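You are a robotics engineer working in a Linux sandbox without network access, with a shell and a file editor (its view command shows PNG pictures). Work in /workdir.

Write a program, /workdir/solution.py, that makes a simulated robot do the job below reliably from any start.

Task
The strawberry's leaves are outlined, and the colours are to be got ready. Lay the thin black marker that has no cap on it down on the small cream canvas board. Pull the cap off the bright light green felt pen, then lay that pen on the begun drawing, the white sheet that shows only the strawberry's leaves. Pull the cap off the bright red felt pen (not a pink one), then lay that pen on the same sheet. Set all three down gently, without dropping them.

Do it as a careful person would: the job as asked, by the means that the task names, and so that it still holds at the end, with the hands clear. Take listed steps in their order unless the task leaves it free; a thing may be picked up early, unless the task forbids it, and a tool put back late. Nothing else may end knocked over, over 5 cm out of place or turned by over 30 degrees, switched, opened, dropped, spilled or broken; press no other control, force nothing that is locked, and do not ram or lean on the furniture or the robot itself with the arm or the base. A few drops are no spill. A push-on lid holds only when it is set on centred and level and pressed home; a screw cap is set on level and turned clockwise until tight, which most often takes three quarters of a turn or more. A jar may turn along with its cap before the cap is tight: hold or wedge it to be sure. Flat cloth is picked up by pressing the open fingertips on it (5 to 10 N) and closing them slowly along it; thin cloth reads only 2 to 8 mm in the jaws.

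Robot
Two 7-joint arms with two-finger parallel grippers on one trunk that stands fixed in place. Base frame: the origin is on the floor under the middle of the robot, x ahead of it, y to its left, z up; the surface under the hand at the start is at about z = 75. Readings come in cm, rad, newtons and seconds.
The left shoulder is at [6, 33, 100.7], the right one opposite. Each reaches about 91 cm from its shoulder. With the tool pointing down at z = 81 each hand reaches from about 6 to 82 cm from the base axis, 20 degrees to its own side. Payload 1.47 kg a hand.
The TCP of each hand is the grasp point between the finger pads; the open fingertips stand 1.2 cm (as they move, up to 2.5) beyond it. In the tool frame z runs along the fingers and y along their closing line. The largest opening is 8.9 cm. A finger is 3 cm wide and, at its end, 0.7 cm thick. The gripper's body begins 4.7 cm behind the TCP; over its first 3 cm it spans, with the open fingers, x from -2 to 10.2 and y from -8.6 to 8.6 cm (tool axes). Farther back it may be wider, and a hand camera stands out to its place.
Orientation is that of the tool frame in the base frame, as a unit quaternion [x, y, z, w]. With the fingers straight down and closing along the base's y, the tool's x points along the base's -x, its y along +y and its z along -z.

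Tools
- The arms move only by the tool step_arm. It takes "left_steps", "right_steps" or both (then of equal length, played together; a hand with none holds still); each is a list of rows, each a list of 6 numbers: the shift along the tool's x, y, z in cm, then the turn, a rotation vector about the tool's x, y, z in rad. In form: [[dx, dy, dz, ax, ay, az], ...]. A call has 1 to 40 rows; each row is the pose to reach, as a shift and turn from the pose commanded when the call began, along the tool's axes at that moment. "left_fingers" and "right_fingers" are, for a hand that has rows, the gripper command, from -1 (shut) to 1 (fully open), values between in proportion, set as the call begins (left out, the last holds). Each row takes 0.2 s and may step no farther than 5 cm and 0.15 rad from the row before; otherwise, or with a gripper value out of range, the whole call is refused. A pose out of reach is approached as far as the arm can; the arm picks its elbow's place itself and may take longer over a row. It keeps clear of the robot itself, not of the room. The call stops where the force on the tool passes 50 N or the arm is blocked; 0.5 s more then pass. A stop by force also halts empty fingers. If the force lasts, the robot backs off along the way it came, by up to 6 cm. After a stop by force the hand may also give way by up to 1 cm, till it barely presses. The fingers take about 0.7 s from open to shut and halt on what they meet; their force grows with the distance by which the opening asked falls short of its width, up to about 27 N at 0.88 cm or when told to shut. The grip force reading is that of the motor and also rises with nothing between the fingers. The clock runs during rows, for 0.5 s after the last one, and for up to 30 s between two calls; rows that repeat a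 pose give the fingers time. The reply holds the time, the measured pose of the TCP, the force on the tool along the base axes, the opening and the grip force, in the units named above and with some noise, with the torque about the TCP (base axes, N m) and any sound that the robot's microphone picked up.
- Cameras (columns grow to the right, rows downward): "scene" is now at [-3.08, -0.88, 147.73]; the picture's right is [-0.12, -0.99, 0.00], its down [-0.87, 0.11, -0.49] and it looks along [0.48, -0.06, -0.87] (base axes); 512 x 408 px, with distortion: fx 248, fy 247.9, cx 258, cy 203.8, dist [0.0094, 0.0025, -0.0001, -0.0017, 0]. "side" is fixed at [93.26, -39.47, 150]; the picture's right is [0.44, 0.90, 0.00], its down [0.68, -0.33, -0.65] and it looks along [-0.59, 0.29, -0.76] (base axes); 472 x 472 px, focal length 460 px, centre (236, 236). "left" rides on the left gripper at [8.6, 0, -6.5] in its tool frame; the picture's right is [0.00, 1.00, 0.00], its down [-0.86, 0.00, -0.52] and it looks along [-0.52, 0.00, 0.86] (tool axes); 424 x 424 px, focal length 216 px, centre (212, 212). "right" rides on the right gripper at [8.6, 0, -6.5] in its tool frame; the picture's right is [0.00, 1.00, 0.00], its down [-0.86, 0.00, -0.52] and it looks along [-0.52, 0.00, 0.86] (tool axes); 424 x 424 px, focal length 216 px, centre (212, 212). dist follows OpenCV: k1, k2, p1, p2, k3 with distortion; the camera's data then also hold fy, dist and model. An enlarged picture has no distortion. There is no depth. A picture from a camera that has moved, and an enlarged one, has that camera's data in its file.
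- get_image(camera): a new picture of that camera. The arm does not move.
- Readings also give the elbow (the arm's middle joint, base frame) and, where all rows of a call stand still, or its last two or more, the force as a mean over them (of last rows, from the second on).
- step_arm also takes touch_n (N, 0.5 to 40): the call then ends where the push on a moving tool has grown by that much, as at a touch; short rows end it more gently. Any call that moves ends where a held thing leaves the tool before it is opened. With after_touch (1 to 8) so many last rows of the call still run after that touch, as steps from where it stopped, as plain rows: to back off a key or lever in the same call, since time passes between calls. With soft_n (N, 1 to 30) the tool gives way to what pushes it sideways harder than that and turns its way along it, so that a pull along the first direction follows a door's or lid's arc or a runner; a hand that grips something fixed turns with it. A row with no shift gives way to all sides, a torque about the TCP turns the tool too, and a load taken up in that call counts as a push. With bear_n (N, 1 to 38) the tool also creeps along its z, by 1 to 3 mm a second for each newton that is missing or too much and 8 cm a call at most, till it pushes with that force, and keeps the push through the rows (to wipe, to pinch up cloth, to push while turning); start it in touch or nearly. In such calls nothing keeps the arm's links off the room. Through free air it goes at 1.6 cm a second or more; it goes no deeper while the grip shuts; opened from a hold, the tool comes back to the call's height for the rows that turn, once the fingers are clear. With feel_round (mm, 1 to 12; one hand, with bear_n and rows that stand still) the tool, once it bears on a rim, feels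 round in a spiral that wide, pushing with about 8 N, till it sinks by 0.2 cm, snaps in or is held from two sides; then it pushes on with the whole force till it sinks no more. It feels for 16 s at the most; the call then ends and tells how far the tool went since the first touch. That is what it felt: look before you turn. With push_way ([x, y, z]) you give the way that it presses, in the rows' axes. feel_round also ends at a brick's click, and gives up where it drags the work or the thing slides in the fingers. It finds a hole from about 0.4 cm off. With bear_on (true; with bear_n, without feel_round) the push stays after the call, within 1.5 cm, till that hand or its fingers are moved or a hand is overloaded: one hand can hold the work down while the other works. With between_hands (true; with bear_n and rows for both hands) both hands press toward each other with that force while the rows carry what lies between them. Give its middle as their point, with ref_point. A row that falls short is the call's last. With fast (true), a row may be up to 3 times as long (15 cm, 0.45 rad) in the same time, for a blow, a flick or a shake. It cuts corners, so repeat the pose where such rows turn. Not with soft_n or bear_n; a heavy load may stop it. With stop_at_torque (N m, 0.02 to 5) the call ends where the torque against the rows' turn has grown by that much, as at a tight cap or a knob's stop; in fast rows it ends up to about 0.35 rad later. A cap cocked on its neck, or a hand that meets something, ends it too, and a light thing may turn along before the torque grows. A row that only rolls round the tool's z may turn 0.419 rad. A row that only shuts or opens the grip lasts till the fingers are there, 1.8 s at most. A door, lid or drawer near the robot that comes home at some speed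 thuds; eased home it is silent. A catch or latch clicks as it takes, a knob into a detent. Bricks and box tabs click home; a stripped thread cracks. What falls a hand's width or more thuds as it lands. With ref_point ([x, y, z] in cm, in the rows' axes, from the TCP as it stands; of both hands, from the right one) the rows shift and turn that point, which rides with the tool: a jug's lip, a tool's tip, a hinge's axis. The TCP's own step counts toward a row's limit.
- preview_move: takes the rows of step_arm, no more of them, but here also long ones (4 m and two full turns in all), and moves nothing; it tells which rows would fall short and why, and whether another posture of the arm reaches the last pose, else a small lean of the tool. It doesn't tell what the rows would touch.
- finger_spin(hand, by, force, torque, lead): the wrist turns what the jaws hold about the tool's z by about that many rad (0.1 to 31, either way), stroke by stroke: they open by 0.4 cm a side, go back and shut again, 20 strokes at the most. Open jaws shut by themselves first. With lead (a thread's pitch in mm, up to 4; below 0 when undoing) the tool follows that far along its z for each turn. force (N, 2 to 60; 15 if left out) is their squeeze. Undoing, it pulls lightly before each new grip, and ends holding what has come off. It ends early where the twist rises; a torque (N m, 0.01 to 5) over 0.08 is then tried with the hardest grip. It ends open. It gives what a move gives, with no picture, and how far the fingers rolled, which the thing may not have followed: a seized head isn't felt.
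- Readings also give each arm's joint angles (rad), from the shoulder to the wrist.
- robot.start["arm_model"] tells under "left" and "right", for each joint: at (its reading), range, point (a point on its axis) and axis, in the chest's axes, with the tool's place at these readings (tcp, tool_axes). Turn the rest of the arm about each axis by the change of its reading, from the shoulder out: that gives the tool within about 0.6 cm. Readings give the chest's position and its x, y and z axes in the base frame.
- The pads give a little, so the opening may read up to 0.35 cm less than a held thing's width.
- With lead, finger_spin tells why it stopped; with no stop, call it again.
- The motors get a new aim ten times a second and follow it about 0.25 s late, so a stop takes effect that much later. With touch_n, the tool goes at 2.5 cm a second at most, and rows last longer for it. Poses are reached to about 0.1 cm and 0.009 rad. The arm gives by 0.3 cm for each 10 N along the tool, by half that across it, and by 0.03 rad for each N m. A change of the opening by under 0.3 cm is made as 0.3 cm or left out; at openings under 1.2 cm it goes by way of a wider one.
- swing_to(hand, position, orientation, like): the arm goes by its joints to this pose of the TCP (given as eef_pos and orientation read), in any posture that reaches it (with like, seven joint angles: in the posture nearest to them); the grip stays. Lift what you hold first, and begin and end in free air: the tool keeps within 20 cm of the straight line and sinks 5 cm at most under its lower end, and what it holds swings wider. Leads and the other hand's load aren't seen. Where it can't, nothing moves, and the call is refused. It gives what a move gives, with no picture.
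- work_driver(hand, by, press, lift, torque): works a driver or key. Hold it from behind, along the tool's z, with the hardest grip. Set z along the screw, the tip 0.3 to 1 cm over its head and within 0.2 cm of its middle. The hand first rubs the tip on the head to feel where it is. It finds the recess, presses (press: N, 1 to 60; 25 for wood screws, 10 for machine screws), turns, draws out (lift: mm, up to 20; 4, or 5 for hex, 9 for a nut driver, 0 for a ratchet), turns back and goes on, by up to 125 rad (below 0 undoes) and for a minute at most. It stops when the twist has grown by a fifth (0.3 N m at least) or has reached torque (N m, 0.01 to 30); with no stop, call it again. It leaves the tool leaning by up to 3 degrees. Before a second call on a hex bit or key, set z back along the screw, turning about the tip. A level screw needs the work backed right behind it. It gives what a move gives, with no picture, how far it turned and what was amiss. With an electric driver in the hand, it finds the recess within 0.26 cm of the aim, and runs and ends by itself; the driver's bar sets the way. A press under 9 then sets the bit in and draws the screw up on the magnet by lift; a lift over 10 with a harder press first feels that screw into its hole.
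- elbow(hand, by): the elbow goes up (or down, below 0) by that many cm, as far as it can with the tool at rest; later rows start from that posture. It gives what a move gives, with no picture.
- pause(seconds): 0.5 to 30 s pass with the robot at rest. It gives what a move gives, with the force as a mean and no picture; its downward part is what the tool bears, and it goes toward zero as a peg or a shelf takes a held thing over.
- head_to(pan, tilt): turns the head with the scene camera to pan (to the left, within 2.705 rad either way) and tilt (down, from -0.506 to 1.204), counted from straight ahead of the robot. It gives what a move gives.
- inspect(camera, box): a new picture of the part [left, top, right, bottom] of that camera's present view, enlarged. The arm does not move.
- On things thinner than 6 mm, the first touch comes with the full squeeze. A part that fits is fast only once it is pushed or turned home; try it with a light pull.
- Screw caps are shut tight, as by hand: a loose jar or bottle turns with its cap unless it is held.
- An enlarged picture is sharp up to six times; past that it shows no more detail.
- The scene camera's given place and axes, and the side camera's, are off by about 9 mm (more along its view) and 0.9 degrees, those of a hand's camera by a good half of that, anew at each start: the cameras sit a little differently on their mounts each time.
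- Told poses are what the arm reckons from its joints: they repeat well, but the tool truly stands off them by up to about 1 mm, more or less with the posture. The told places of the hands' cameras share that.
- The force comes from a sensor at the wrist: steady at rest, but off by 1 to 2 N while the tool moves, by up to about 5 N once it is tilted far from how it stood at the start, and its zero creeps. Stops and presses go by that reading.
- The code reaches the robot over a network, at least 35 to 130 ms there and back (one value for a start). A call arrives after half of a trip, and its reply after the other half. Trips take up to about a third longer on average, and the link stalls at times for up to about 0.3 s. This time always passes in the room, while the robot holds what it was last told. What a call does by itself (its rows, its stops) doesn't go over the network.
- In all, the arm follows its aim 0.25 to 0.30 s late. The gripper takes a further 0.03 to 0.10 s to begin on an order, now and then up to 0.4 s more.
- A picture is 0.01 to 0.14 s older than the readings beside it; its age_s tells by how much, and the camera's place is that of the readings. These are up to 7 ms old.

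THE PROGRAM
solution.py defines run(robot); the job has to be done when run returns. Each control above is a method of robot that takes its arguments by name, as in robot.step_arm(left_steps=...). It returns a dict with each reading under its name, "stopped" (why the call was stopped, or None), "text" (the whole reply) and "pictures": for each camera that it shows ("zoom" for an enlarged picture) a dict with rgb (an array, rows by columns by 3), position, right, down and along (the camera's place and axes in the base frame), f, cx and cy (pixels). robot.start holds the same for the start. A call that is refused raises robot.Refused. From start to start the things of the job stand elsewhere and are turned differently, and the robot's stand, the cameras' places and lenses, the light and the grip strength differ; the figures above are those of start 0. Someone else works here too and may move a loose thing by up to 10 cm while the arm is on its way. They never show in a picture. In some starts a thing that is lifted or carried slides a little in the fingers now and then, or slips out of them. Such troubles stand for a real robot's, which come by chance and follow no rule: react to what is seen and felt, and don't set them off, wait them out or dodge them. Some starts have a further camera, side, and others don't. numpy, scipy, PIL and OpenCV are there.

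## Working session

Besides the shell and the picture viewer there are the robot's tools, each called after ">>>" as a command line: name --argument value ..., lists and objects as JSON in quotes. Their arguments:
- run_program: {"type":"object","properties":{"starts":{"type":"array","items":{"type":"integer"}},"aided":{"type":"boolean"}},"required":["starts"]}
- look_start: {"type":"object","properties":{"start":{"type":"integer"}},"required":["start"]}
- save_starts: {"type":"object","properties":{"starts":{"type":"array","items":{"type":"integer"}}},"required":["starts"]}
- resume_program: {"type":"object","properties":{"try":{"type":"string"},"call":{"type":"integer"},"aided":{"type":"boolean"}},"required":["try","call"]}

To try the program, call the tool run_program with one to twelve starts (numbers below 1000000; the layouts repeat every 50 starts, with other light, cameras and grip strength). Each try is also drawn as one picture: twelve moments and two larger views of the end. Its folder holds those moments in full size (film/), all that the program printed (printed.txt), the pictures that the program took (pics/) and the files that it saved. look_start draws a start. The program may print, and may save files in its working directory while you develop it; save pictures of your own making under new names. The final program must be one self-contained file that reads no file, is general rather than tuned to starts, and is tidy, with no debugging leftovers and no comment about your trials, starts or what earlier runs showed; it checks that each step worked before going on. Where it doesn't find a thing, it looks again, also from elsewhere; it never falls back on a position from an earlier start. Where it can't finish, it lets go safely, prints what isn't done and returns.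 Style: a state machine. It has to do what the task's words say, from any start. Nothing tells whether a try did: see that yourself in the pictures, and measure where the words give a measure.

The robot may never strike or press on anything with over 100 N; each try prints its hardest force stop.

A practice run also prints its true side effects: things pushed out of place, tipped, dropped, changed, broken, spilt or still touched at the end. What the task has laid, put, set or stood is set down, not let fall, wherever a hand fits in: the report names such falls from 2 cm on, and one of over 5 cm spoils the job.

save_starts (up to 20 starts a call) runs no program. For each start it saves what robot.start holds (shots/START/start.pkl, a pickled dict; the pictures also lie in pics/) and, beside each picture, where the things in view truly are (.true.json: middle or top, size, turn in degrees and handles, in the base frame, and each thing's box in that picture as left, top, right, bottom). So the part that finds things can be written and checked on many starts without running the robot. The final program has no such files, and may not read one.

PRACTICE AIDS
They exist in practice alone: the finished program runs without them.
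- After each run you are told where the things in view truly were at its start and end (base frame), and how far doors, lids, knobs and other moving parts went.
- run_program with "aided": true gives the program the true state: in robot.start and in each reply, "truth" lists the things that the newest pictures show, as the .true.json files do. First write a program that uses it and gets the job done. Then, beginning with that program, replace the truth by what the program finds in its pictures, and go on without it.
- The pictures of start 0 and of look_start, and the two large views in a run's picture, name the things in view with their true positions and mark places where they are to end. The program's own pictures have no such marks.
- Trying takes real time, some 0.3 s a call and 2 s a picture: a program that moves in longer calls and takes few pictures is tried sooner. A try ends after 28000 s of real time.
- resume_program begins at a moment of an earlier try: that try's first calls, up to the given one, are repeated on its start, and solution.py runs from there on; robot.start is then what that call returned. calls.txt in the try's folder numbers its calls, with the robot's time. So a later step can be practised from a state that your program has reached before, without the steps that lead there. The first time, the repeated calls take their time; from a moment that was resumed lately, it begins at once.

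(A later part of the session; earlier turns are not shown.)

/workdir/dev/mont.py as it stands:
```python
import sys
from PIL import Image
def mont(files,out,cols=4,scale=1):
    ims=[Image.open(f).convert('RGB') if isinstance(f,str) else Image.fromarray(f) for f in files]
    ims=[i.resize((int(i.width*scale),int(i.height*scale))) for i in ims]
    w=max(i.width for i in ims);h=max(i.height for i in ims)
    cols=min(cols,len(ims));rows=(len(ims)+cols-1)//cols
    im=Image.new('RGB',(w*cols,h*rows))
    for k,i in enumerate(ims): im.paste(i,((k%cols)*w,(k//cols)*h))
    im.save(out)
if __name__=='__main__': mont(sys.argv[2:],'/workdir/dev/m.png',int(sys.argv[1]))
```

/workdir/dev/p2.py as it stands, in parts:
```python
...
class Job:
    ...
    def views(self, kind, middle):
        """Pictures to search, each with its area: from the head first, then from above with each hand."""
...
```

View /workdir/runs/005_start2/film.png

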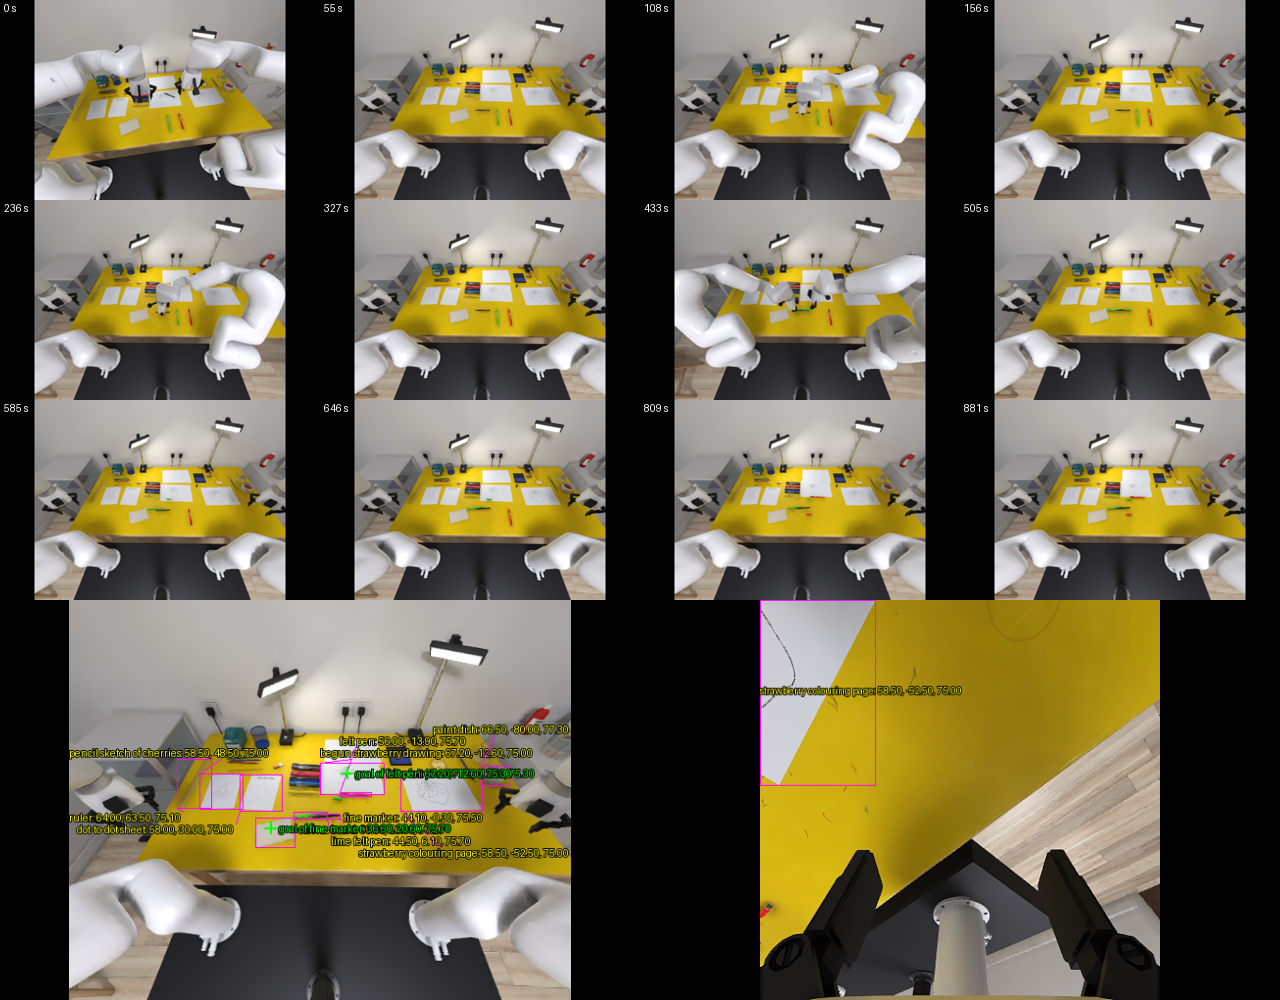

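```bash
cd /workdir/runs/005_start2; grep -v "step_\|swing\|flats canvas" printed.txt | cut -c1-150 | sed -n '108,215p'; echo; sed -n 1,28p printed.txt | cut -c1-200
```

```text
UNCAP: the free end of the green pen is not where it should be
== recover green pen
== survey green pen
  pic74 rod black marker (39.88,-1.27) a90.0 L11.87 w1.15
  pic74 flats begun drawing ['(59.13,-13.79) a88.0 L29.70 w21.00']
  pic74 rod green pen (40.80,4.67) a-86.3 L13.33 w1.45
== uncap green pen
  preview left hand would fall short: row 13, 14, 15, 16, 17 (row 13: the arm would meet the other arm; short by 4.4 cm and 0.14 rad; another posture 
right hand would fall shor
  preview every row is in reach
  pic75 rod green pen (42.78,6.24) a-86.6 L12.93 w1.25
  capped False
  capped False
== survey green pen
  pic77 rod black marker (39.89,-1.27) a89.8 L11.87 w1.15
  pic77 flats begun drawing ['(59.13,-13.79) a88.0 L29.70 w21.00']
  pic77 rod green pen (40.81,4.67) a-86.3 L13.33 w1.45
== pick_up green pen
  pic78 rod green pen (42.99,5.88) a-86.6 L13.37 w1.25
PICK_UP: the green pen is not in the left hand
== recover green pen
== survey green pen
  pic80 rod black marker (39.76,-1.32) a89.9 L11.87 w1.15
  pic80 flats begun drawing ['(59.13,-13.79) a88.0 L29.70 w21.00']
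  pic80 rod green pen (40.94,4.64) a-85.1 L13.33 w1.45
== pick_up green pen
  pic81 rod green pen (43.20,5.91) a-85.1 L13.38 w1.30
PICK_UP: the green pen is not in the left hand
== recover green pen
== survey green pen
  pic83 rod black marker (40.74,-1.60) a-87.2 L11.97 w1.10
  pic83 flats begun drawing ['(59.13,-13.79) a88.0 L29.70 w21.00']
  pic83 rod green pen (41.43,4.69) a-84.0 L13.33 w1.45
== pick_up green pen
  pic84 rod green pen (43.71,5.96) a-84.2 L13.32 w1.25
PICK_UP: the green pen is not in the left hand
== recover green pen
== survey green pen
  pic86 rod black marker (41.42,-1.60) a-85.7 L11.97 w1.10
  pic86 flats begun drawing ['(59.13,-13.79) a88.0 L29.70 w21.00']
  pic86 rod green pen (41.93,4.78) a-82.5 L13.23 w1.45
== pick_up green pen
  pic87 rod green pen (44.25,6.04) a-82.8 L13.38 w1.30
PICK_UP: the green pen is not in the left hand
== recover green pen
== survey green pen
  pic89 rod black marker (41.83,-1.56) a-84.9 L11.97 w1.10
  pic89 flats begun drawing ['(59.13,-13.79) a88.0 L29.70 w21.00']
  pic89 rod green pen (42.27,4.82) a-81.3 L13.28 w1.45
  pic89 flats begun drawing ['(59.13,-13.79) a88.0 L29.70 w21.00']
  pic89 rod red pen (33.41,-22.90) a-0.6 L14.06 w1.15
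== uncap red pen
  preview left hand would fall short: row 14, 15, 16, 17 (row 14: joint 7 at its end (1 is at the shoulder); short by 2.2 cm and 0.803 rad; another po
  preview left hand would fall short: row 6, 7, 8, 9, 10, 11, 12, 13, 14, 15, 16, 17 (row 6: joint 7 at its end (1 is at the shoulder); short by 2.2 c
== pick_up red pen
  pic90 rod red pen (35.65,-22.00) a0.1 L14.28 w1.15
== carry red pen
== set_down red pen
== survey red pen
  pic93 rod black marker (41.83,-1.56) a-84.9 L11.97 w1.10
  pic93 flats begun drawing ['(59.13,-13.79) a88.0 L29.70 w21.00']
  pic93 rod green pen (42.27,4.82) a-81.3 L13.28 w1.45
  pic93 flats begun drawing ['(59.13,-13.79) a88.0 L29.70 w21.00']
  pic93 rod red pen (36.02,-1.34) a89.3 L14.32 w1.25
== uncap red pen
  preview left hand would fall short: row 15, 16, 17 (row 15: the arm would meet the other arm; short by 5.1 cm and 0.157 rad; another posture of the 
right hand would fall short: row 
  preview right hand would fall short: row 14, 15, 16, 17 (row 14: the arm would meet the other arm; short by 9.3 cm and 0.279 rad; another posture of
  preview every row is in reach
  pic94 rod red pen (38.00,-0.10) a89.4 L14.36 w1.15
  capped True
  pic96 rod red pen (37.98,6.25) a88.7 L12.71 w1.15
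  capped False
== survey red pen
  pic98 rod black marker (41.82,-1.56) a-84.8 L11.97 w1.10
  pic98 flats begun drawing ['(59.13,-13.79) a88.0 L29.70 w21.00']
  pic98 rod green pen (42.26,4.82) a-81.3 L13.28 w1.45
  pic98 flats begun drawing ['(59.13,-13.79) a88.0 L29.70 w21.00']
  pic98 rod red pen (35.95,4.58) a89.3 L13.23 w0.95
== pick_up red pen
  pic99 rod red pen (38.16,5.77) a88.7 L13.18 w1.15
== carry red pen
== set_down red pen
== survey red pen
  pic102 rod black marker (41.83,-1.56) a-84.8 L11.97 w1.10
  pic102 flats begun drawing ['(64.48,-13.98) a89.0 L29.70 w21.00']
  pic102 rod green pen (42.26,4.82) a-81.3 L13.28 w1.45
  pic102 flats begun drawing ['(64.48,-13.98) a89.0 L29.70 w21.00']
  pic102 rod red pen None
  pic103 rod red pen None
  pic104 rod red pen None
  pic105 rod red pen None
  pic106 rod red pen None
  pic107 rod red pen None
  pic108 rod red pen None
  pic109 rod red pen None
  pic110 rod red pen None
  pic111 rod red pen None
  pic112 rod red pen None
  pic113 rod red pen None
The red pen is not to be seen.
== survey red pen
  pic115 rod black marker (41.83,-1.56) a-84.8 L11.97 w1.10
  pic115 flats begun drawing ['(64.48,-13.98) a89.0 L29.70 w21.00']
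  pic115 rod green pen (42.26,4.82) a-81.3 L13.28 w1.45
  pic115 flats begun drawing ['(64.48,-13.98) a89.0 L29.70 w21.00']
  pic115 rod red pen None
  pic116 rod red pen None

== survey 
     6.8 swing r n0 (32.18,-59.17) h17.00 y-45 l-0 gap 8.89 F[0.0, 0.0, 0.2] q[-2.6, 0.9, 2.0, 2.4, -0.8, 1.4, 0.7] 
    11.5 step_ l n20 (46.31,34.42) h22.14 y-67 l-0 gap 8.89 F[0.0, -0.2, -0.2] q[0.2, -0.2, -0.2, 2.2, -0.1, 1.2, -1.2] 
    16.2 step_ l n20 (32.18,59.13) h16.92 y45 l0 gap 8.89 F[-0.4, -0.2, 0.6] q[-0.3, -0.3, -0.4, 2.4, -0.2, 1.0, 0.1] 
    19.9 swing l n0 (32.10,59.21) h17.04 y45 l-0 gap 8.89 F[-0.1, -0.8, 0.3] q[-2.5, 0.9, 2.0, 2.4, -0.8, 1.4, 0.7] 
  pic3 flats canvas board ['(77.00,-23.13) a-90.0 L15.00 w10.00', '(34.97,17.71) a-74.0 L15.00 w10.00']
  pic3 rod black marker (62.17,-19.17) a52.2 L11.49 w1.20
== pick_up black marker
    25.2 step_ r n18 (62.03,-19.05) h9.07 y52 l-0 gap 8.89 F[0.3, -0.5, -0.1] q[-0.7, 1.0, 1.3, 1.7, -1.0, 1.3, -0.1] 
  pic4 rod black marker (65.37,-17.81) a52.4 L11.85 w1.00
    26.7 step_ r n1 (61.98,-18.99) h9.09 y52 l-0 gap 3.27 F[0.2, 0.5, 0.1] q[-0.7, 1.0, 1.3, 1.7, -1.0, 1.3, -0.1] 
    28.3 step_ r n4 (65.38,-17.65) h2.26 y53 l-0 gap 3.27 F[0.3, 0.1, -0.3] q[-0.5, 1.1, 1.2, 1.5, -1.1, 1.3, -0.1] 
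    29.4 step_ r n2 (65.33,-17.72) h2.05 y53 l-0 gap 3.27 F[-0.1, 0.0, 0.2] q[-0.6, 1.1, 1.2, 1.5, -1.1, 1.3, -0.1] 
    32.4 step_ r n14 (65.37,-17.71) h0.09 y53 l-0 gap 3.27 F[-0.1, 0.1, 0.6] q[-0.5, 1.2, 1.2, 1.5, -1.1, 1.2, -0.1] ['stopped in row 12 (right hand): the force on the tool changed by as much as was a
    33.5 step_ r n2 (65.35,-17.84) h0.33 y53 l-0 gap 3.27 F[-0.1, 0.1, 0.2] q[-0.5, 1.2, 1.2, 1.5, -1.1, 1.2, -0.1] 
    34.8 step_ r n1 (65.35,-17.84) h0.33 y53 l-0 gap 1.03 F[-0.2, -0.1, 0.3] q[-0.5, 1.2, 1.2, 1.5, -1.1, 1.2, -0.1] 
    36.1 step_ r n3 (65.36,-17.84) h3.04 y53 l-0 gap 0.99 F[0.0, 0.2, -0.4] q[-0.6, 1.1, 1.2, 1.5, -1.1, 1.3, -0.1] 
== carry black marker
    39.5 step_ r n13 (41.89,-0.08) h3.12 y90 l-0 gap 0.99 F[0.1, 0.8, -0.4] q[-0.5, 1.0, 1.4, 2.1, -1.1, 1.2, -0.1] 
    40.8 step_ r n2 (41.89,-0.10) h3.07 y90 l-0 gap 0.99 F[0.1, 0.2, -0.3] q[-0.5, 1.0, 1.4, 2.1, -1.1, 1.2, -0.1] 
== set_down black marker
    41.9 step_ r n2 (41.91,-0.14) h2.35 y90 l-0 gap 0.99 F[0.1, 0.0, 0.2] q[-0.5, 1.0, 1.4, 2.1, -1.2, 1.2, -0.1] 
    45.1 step_ r n14 (41.88,-0.07) h0.30 y90 l-0 gap 0.99 F[0.0, 0.2, 0.4] q[-0.4, 1.1, 1.3, 2.1, -1.2, 1.1, -0.1] ['stopped in row 13 (right hand): the force on the tool changed by as much as was ask
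    46.2 step_ r n1 (41.88,-0.17) h0.28 y90 l-0 gap 2.32 F[0.1, 0.0, -0.2] q[-0.4, 1.1, 1.3, 2.1, -1.2, 1.1, -0.1] 
    47.7 step_ r n4 (41.84,-0.18) h9.01 y90 l-0 gap 2.32 F[0.1, 0.0, -0.5] q[-0.5, 1.0, 1.5, 2.0, -1.0, 1.3, -0.1] 
== survey black marker
    49.2 step_ r n1 (41.85,-0.16) h9.02 y90 l-0 gap 8.89 F[0.0, 0.3, -0.3] q[-0.5, 1.0, 1.5, 2.0, -1.0, 1.3, -0.1] 
    54.9 step_ r n24 (32.43,-59.33) h16.74 y-45 l0 gap 8.89 F[-0.2, 0.4, 0.0] q[-2.5, 1.0, 2.0, 2.3, -0.9, 1.4, 0.7] 
```

```bash
cd /workdir/dev; cat > show.py <<'E'
import sys,pickle,glob
from mont import mont
import cv2
run=glob.glob(f'/workdir/runs/{sys.argv[1]}*')[0]
V=pickle.load(open(run+'/views.pkl','rb'))
L=[]
for n in sys.argv[2:]:
    im=V[int(n)]['data']['rgb'].copy(); cv2.putText(im,n,(4,18),0,0.6,(255,0,255),2); L.append(im)
mont(L,'/workdir/dev/m.png',3 if len(L) in (3,5,6) else 4)
E
python3 show.py 005 3 58 60 61 62 115
```

```text
(no output)
```

View /workdir/dev/m.png

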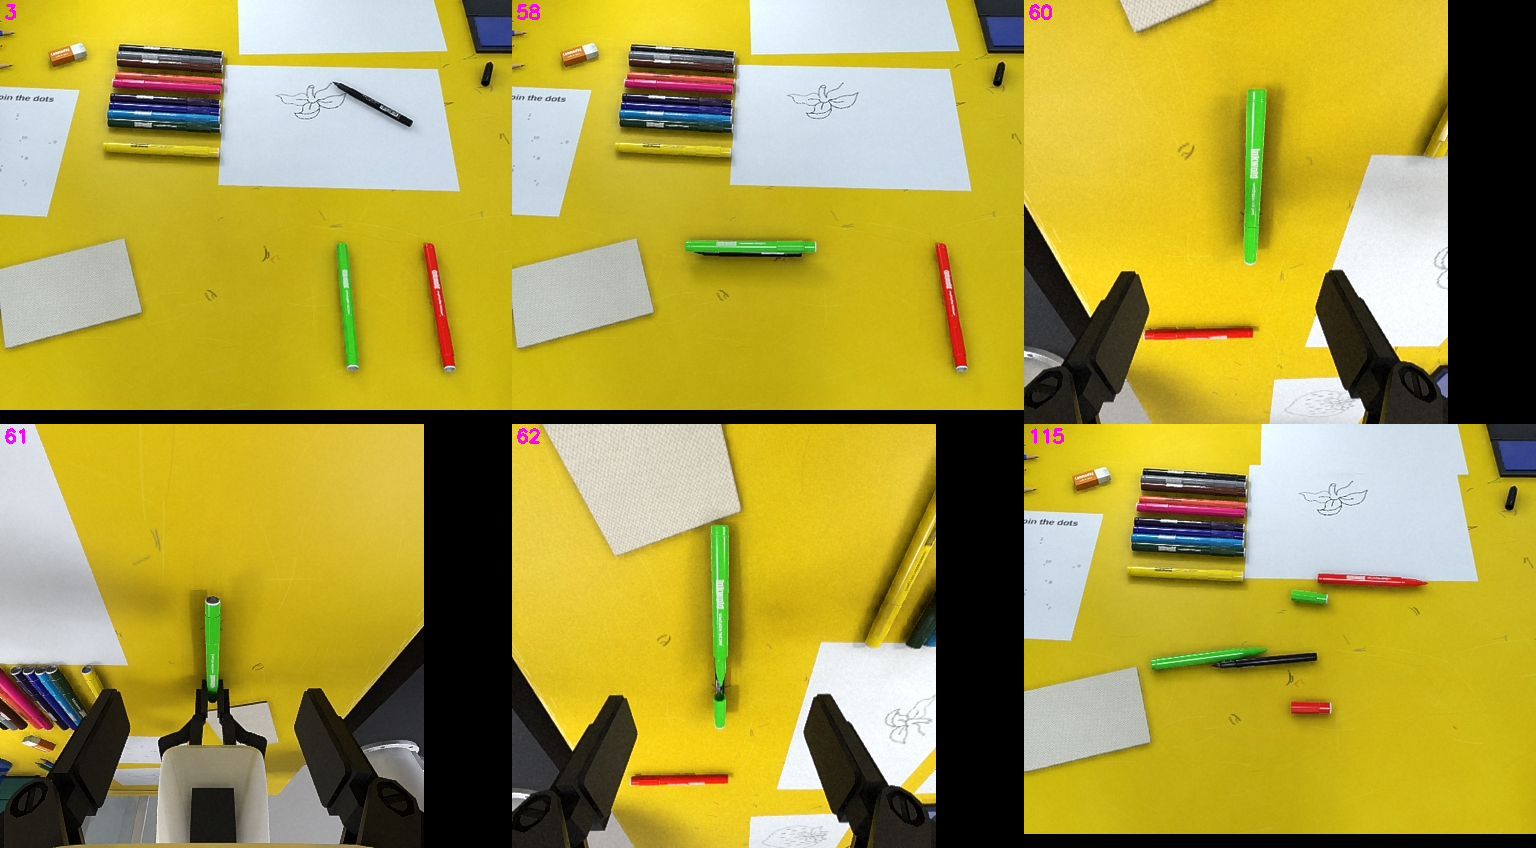

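```bash
cd /workdir/dev; wc -l p1.py p2.py dbg.py; cat p1.py
```

```text
  301 p1.py
  664 p2.py
   48 dbg.py
 1013 total
"""Lay the bare marker on the canvas board, then uncap the green and the red pen and lay them on the drawing.

The head camera finds things and the hand cameras fix their places just before each grip. A cap is pulled off with
the pen lying on the desk, one hand on each end. Lengths are in cm and angles in rad, in the robot's base frame.
"""
from dataclasses import dataclass, replace
from enum import Enum, auto
from math import atan2, ceil, cos, pi, radians, sin, sqrt
from typing import Callable

import cv2
import numpy as np
from scipy import ndimage
from scipy.spatial.transform import Rotation

DESK_Z = 75.0
FULL_GAP = 8.9
FINGER_WIDTH = 3.0
FINGER_THICKNESS = 0.7
FINGER_LINK = 5.5


# ---------------------------------------------------------------------------------------------------------- geometry

def heading(angle):
    return np.array([cos(angle), sin(angle)])


def wrap(angle, period=2 * pi):
    return (angle + period / 2) % period - period / 2


def distance(a, b):
    return float(np.linalg.norm(np.subtract(a, b)))


def tip_reach(gap):
    """How far the fingertips stand beyond the TCP: they swing forward on their links as they close."""
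    return sqrt(FINGER_LINK ** 2 - (gap / 2 - 0.9) ** 2) - 3.0


@dataclass(frozen=True)
class Box:
    """A rectangle on the desk, with its length along `angle`."""
    centre: np.ndarray
    angle: float
    length: float
    width: float

    @property
    def axes(self):
        return np.array([heading(self.angle), heading(self.angle + pi / 2)])

    def point(self, along, across=0.0):
        return self.centre + np.array([along, across]) @ self.axes

    def ends(self):
        return np.array([self.point(-self.length / 2), self.point(self.length / 2)])

    def grown(self, along, across):
        return replace(self, length=self.length + 2 * along, width=self.width + 2 * across)

    def depth(self, points):
        """How far each point lies inside the outline; below zero outside."""
        local = np.abs((np.asarray(points) - self.centre) @ self.axes.T)
        return np.minimum(self.length / 2 - local[..., 0], self.width / 2 - local[..., 1])

    def grid(self, cell):
        """Points that cover the box: columns run along it, rows across it."""
        counts = [2 * round(size / cell / 2) + 1 for size in (self.length, self.width)]
        along, across = np.meshgrid(*[(np.arange(n) - n // 2) * cell for n in counts])
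        return self.centre + np.stack([along, across], -1) @ self.axes


def square(centre, side):
    return Box(np.asarray(centre, float), 0.0, side, side)


WORKSPACE = Box(np.array([53.0, 0.0]), 0.0, 74.0, 140.0)


# ----------------------------------------------------------------------------------------------------------- colours
# Each test takes red, green and blue as parts of the picture's usual brightness.

def is_green(r, g, b):
    return (g > 1.45 * r) & (g > 2.0 * b) & (g > 0.35)


def is_red(r, g, b):
    return (r > 2.7 * g) & (r > 3.6 * b) & (r > 0.35)


def is_black(r, g, b):
    top, low = np.max([r, g, b], 0), np.min([r, g, b], 0)
    return (top < 0.5) & (top - low < 0.25)


def is_pale(r, g, b):
    top, low = np.max([r, g, b], 0), np.min([r, g, b], 0)
    return (top > 0.4) & (low > 0.52 * top)


def is_desk(r, g, b):
    return (g > 0.6 * r) & (g < 1.1 * r) & (b < 0.4 * r) & (r > 0.25)


@dataclass(frozen=True)
class Kind:
    """What a thing looks like: its colour, its outline and the height at which that outline is seen."""
    name: str
    colour: Callable
    length: float
    width: float
    height: float
    lengths: tuple = ()


MARKER = Kind("black marker", is_black, 11.6, 1.0, 0.5, (10.3, 13.3))
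GREEN_PEN = Kind("green pen", is_green, 13.6, 1.3, 0.65, (11.5, 16.2))
RED_PEN = replace(GREEN_PEN, name="red pen", colour=is_red)
BOARD = Kind("canvas board", is_pale, 15.0, 10.0, 0.4)
SHEET = Kind("begun drawing", is_pale, 29.7, 21.0, 0.0)


# ---------------------------------------------------------------------------------------------------------- pictures

class Picture:
    """One camera picture that can be sampled at places on the desk."""

    def __init__(self, data):
        self.data = data
        self.position = np.array(data["position"], float)
        self.axes = np.array([data["right"], data["down"], data["along"]], float)
        rgb = cv2.GaussianBlur(data["rgb"].astype(np.float32), (0, 0), 0.6)
        self.rgb = rgb / np.percentile(rgb.max(2), 65)
        self.usable = np.ones(rgb.shape[:2], np.uint8)

    def project(self, points):
        """Pixels (column, row) of points in space; far outside the picture for points behind the camera."""
        local = (np.asarray(points, float) - self.position) @ self.axes.T
        ahead = local[..., 2] > 0.1
        x, y = (local[..., i] / np.where(ahead, local[..., 2], 1.0) for i in (0, 1))
        k1, k2, p1, p2, k3 = self.data.get("dist", np.zeros(5))
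        r2 = x * x + y * y
        radial = 1 + r2 * (k1 + r2 * (k2 + r2 * k3))
        x, y = (x * radial + 2 * p1 * x * y + p2 * (r2 + 2 * x * x),
                y * radial + 2 * p2 * x * y + p1 * (r2 + 2 * y * y))
        pixels = np.stack([self.data["cx"] + self.data["f"] * x,
                           self.data["cy"] + self.data.get("fy", self.data["f"]) * y], -1)
        return np.where(ahead[..., None], pixels.clip(-1e4, 1e4), -1e4)

    def sample(self, points, height):
        """Colours at a grid of desk points, and which of the points are in view."""
        lifted = np.concatenate([points, np.full(points.shape[:-1] + (1,), DESK_Z + height)], -1)
        pixels = (self.project(lifted) - 0.5).astype(np.float32)
        rgb = cv2.remap(self.rgb, pixels, None, cv2.INTER_LINEAR, borderMode=cv2.BORDER_REPLICATE)
        return np.moveaxis(rgb, -1, 0), cv2.remap(self.usable, pixels, None, cv2.INTER_NEAREST) > 0

    def match(self, points, height, colour):
        rgb, seen = self.sample(points, height)
        return colour(*rgb) & seen, seen

    def mask_gripper(self, tcp, tool, gap):
        """Leave out the part of a hand camera's picture that the fingers, their links and the palm fill."""
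        tip, inner = tip_reach(gap), gap / 2 - 0.15
        finger = [(inner, tip + 0.25), (inner + 1.15, tip + 0.25), (inner + 1.7, tip - 3.6), (inner, tip - 6.5)]
        link = [(inner + 0.3, tip - 3.2), (inner + 2.2, tip - 3.2), (inner + 5.5, -4.5), (inner - 1.0, -4.5)]
        palm = [(-8.6, -3.6), (8.6, -3.6), (8.6, -5.0), (-8.6, -5.0)]
        for outline in (finger, link, palm):
            for side in (-1, 1):
                corners = np.array([(x, side * y, z) for y, z in outline for x in (-1.7, 1.7)])
                pixels = self.project(tcp + corners @ tool.T).astype(np.int32)
                cv2.fillConvexPoly(self.usable, cv2.convexHull(pixels), 0)


class HandEye:
    """Corrects a hand camera's stated place by where its pictures show the wide open fingertips."""

    def __init__(self):
        self.brightest = None
        self.offset = np.zeros(3)

    def picture(self, data, tcp, tool, gap):
        picture = Picture(data)
        if gap > FULL_GAP - 0.15:
            self._learn(picture, tcp, tool, gap)
        picture.position += tool @ self.offset
        picture.mask_gripper(tcp, tool, gap)
        return picture

    def _learn(self, picture, tcp, tool, gap):
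        light = picture.rgb.max(2)
        self.brightest = light if self.brightest is None else np.maximum(self.brightest, light)
        span = gap + FINGER_THICKNESS
        tips = tcp + np.array([(FINGER_WIDTH / 2, side * span / 2, tip_reach(gap)) for side in (-1, 1)]) @ tool.T
        found = [self._fingertip(pixel) for pixel in picture.project(tips)]
        if any(pixel is None for pixel in found) or abs(found[0][1] - found[1][1]) > 7:
            return
        rays = (np.array(found) - [picture.data["cx"], picture.data["cy"]]) / picture.data["f"]
        middle = np.append(rays.mean(0), 1.0) * span / distance(*rays)
        offset = tool.T @ (tips.mean(0) - middle @ picture.axes - picture.position)
        if np.linalg.norm(offset) < 1.6:
            self.offset = offset

    def _fingertip(self, expected, radius=32):
        """The middle of the dark finger's top edge near the expected pixel."""
        left, top = (int(v) - radius for v in expected)
        dark = self.brightest[top:top + 2 * radius, left:left + 2 * radius] < 0.6
        labels, _ = ndimage.label(ndimage.binary_opening(dark, np.ones((3, 8))))
        at_bottom = labels[-1][labels[-1] > 0]
        if not at_bottom.size:
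            return None
        finger = labels == np.bincount(at_bottom).argmax()
        row = int(finger.any(1).argmax())
        if not 0 < row < 2 * radius - 6 or finger[row + 2].sum() > 24:
            return None
        return np.array([left + np.nonzero(finger[row + 1:row + 4])[1].mean() + 0.5, top + row])


# ---------------------------------------------------------------------------------------------------- finding things

def best_fits(picture, kind, area, cell, angles, count=1):
    """The places in the area where the kind's outline is best filled with its colour and least surrounded by it."""
    reach = np.hypot(area.length, area.width) + np.hypot(kind.length, kind.width) + 4
    points = square(area.centre, reach).grid(cell)
    hit, seen = picture.match(points, kind.height, kind.colour)
    layers = np.dstack([hit, seen, area.depth(points) >= 0]).astype(np.float32)
    middle = len(points) // 2
    inner = tuple(2 * round(size / cell / 2 - 0.5) + 1 for size in (kind.length, kind.width))
    outer = tuple(n + 2 * round(1.2 / cell) for n in inner)
    off_centre = np.hypot(*(np.indices(hit.shape) - middle)) * cell
    fits = []
    for angle in angles:
        turn = cv2.getRotationMatrix2D((middle, middle), np.degrees(angle), 1.0)
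        hits, seens, allowed = cv2.split(cv2.warpAffine(layers, turn, hit.shape))
        inside, around, visible = (cv2.boxFilter(layer, -1, size, normalize=False)
                                   for layer, size in ((hits, inner), (hits, outer), (seens, inner)))
        score = (2 * inside - visible - (around - inside)) / np.prod(inner) - 2e-4 * off_centre
        score[allowed < 0.5] = -1.0
        for _ in range(count):
            row, column = np.unravel_index(score.argmax(), score.shape)
            centre = Box(area.centre, angle, 0, 0).point((column - middle) * cell, (row - middle) * cell)
            fits.append((float(score[row, column]), Box(centre, angle, kind.length, kind.width)))
            cv2.ellipse(score, (int(column), int(row)), inner, 0, 0, 360, -1.0, -1)
    chosen = []
    for score, box in sorted(fits, key=lambda fit: -fit[0]):
        if score > 0 and all(other.grown(0, 0.7).depth(box.centre) < 0 for other in chosen):
            chosen.append(box)
    return chosen[:count]


def find_flats(picture, kind, area, least_seen=0.7):
    """Boards or sheets of the kind's size, best first."""
    found = []
    for rough in best_fits(picture, kind, area, 0.5, np.radians(np.arange(0, 180, 4)), count=4):
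        angles = rough.angle + np.radians(np.arange(-4, 4.1, 1))
        for box in best_fits(picture, kind, square(rough.centre, 2.0), 0.15, angles):
            points = box.grown(1.6, 1.6).grid(0.25)
            hit, seen = picture.match(points, kind.height, kind.colour)
            inside, outside = box.depth(points) > 0.4, box.depth(points) < -0.6
            if (seen[inside].mean() > least_seen and hit[inside & seen].mean() > 0.78
                    and hit[outside].sum() < 0.3 * seen[outside].sum()):
                found.append(box)
    return found


def trace_rod(picture, kind, rough, cell=0.05):
    """The axis, ends and thickness of a pen that lies about where `rough` is, or None unless all of it shows."""
    box = rough
    for slack in (0.7, 0.4):
        strip = replace(box, length=kind.length + 9, width=kind.width + 2 * slack)
        hit, seen = picture.match(strip.grid(cell), kind.height, kind.colour)
        rows, columns = hit.shape
        runs, count = ndimage.label(ndimage.binary_closing(hit.sum(0) * cell >= 0.2, np.ones(round(0.6 / cell))))
        if not count:
            return None
        run = np.nonzero(runs == np.bincount(runs)[1:].argmax() + 1)[0]
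        low, high = hit.argmax(0), rows - 1 - hit[::-1].argmax(0)
        widths = np.where(hit.any(0), high - low + 1, 0) * cell
        full = run[np.abs(widths[run] - np.percentile(widths[run], 65)) < 0.2]
        if len(full) * cell < 4:
            return None
        slope, offset = np.polyfit(full - columns // 2, (low + high)[full] / 2 - rows // 2, 1)
        middle = (run[0] + run[-1]) / 2 - columns // 2
        box = Box(strip.point(middle * cell, (offset + slope * middle) * cell), strip.angle + np.arctan(slope),
                  len(run) * cell, float(np.median(widths[full])))
    if not seen[rows // 2, max(run[0] - 6, 0):run[-1] + 7].all():
        return None
    # Seen at a slant, the top of a blunt end reaches past the true end.
    sight = (box.ends() - picture.position[:2]) @ heading(box.angle) * [-1, 1]
    excess = kind.height * sight.clip(0) / (picture.position[2] - DESK_Z - kind.height)
    return replace(box, centre=box.point((excess[0] - excess[1]) / 2), length=box.length - excess.sum())


def find_rod(picture, kind, area):
    """The marker or pen of this kind in the area, or None."""
    for rough in best_fits(picture, kind, area, 0.25, np.radians(np.arange(0, 180, 5)), count=3):
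        rod = trace_rod(picture, kind, rough)
        if rod and kind.lengths[0] < rod.length < kind.lengths[1] and 0.55 < rod.width / kind.width < 1.5:
            return rod
    return None
```

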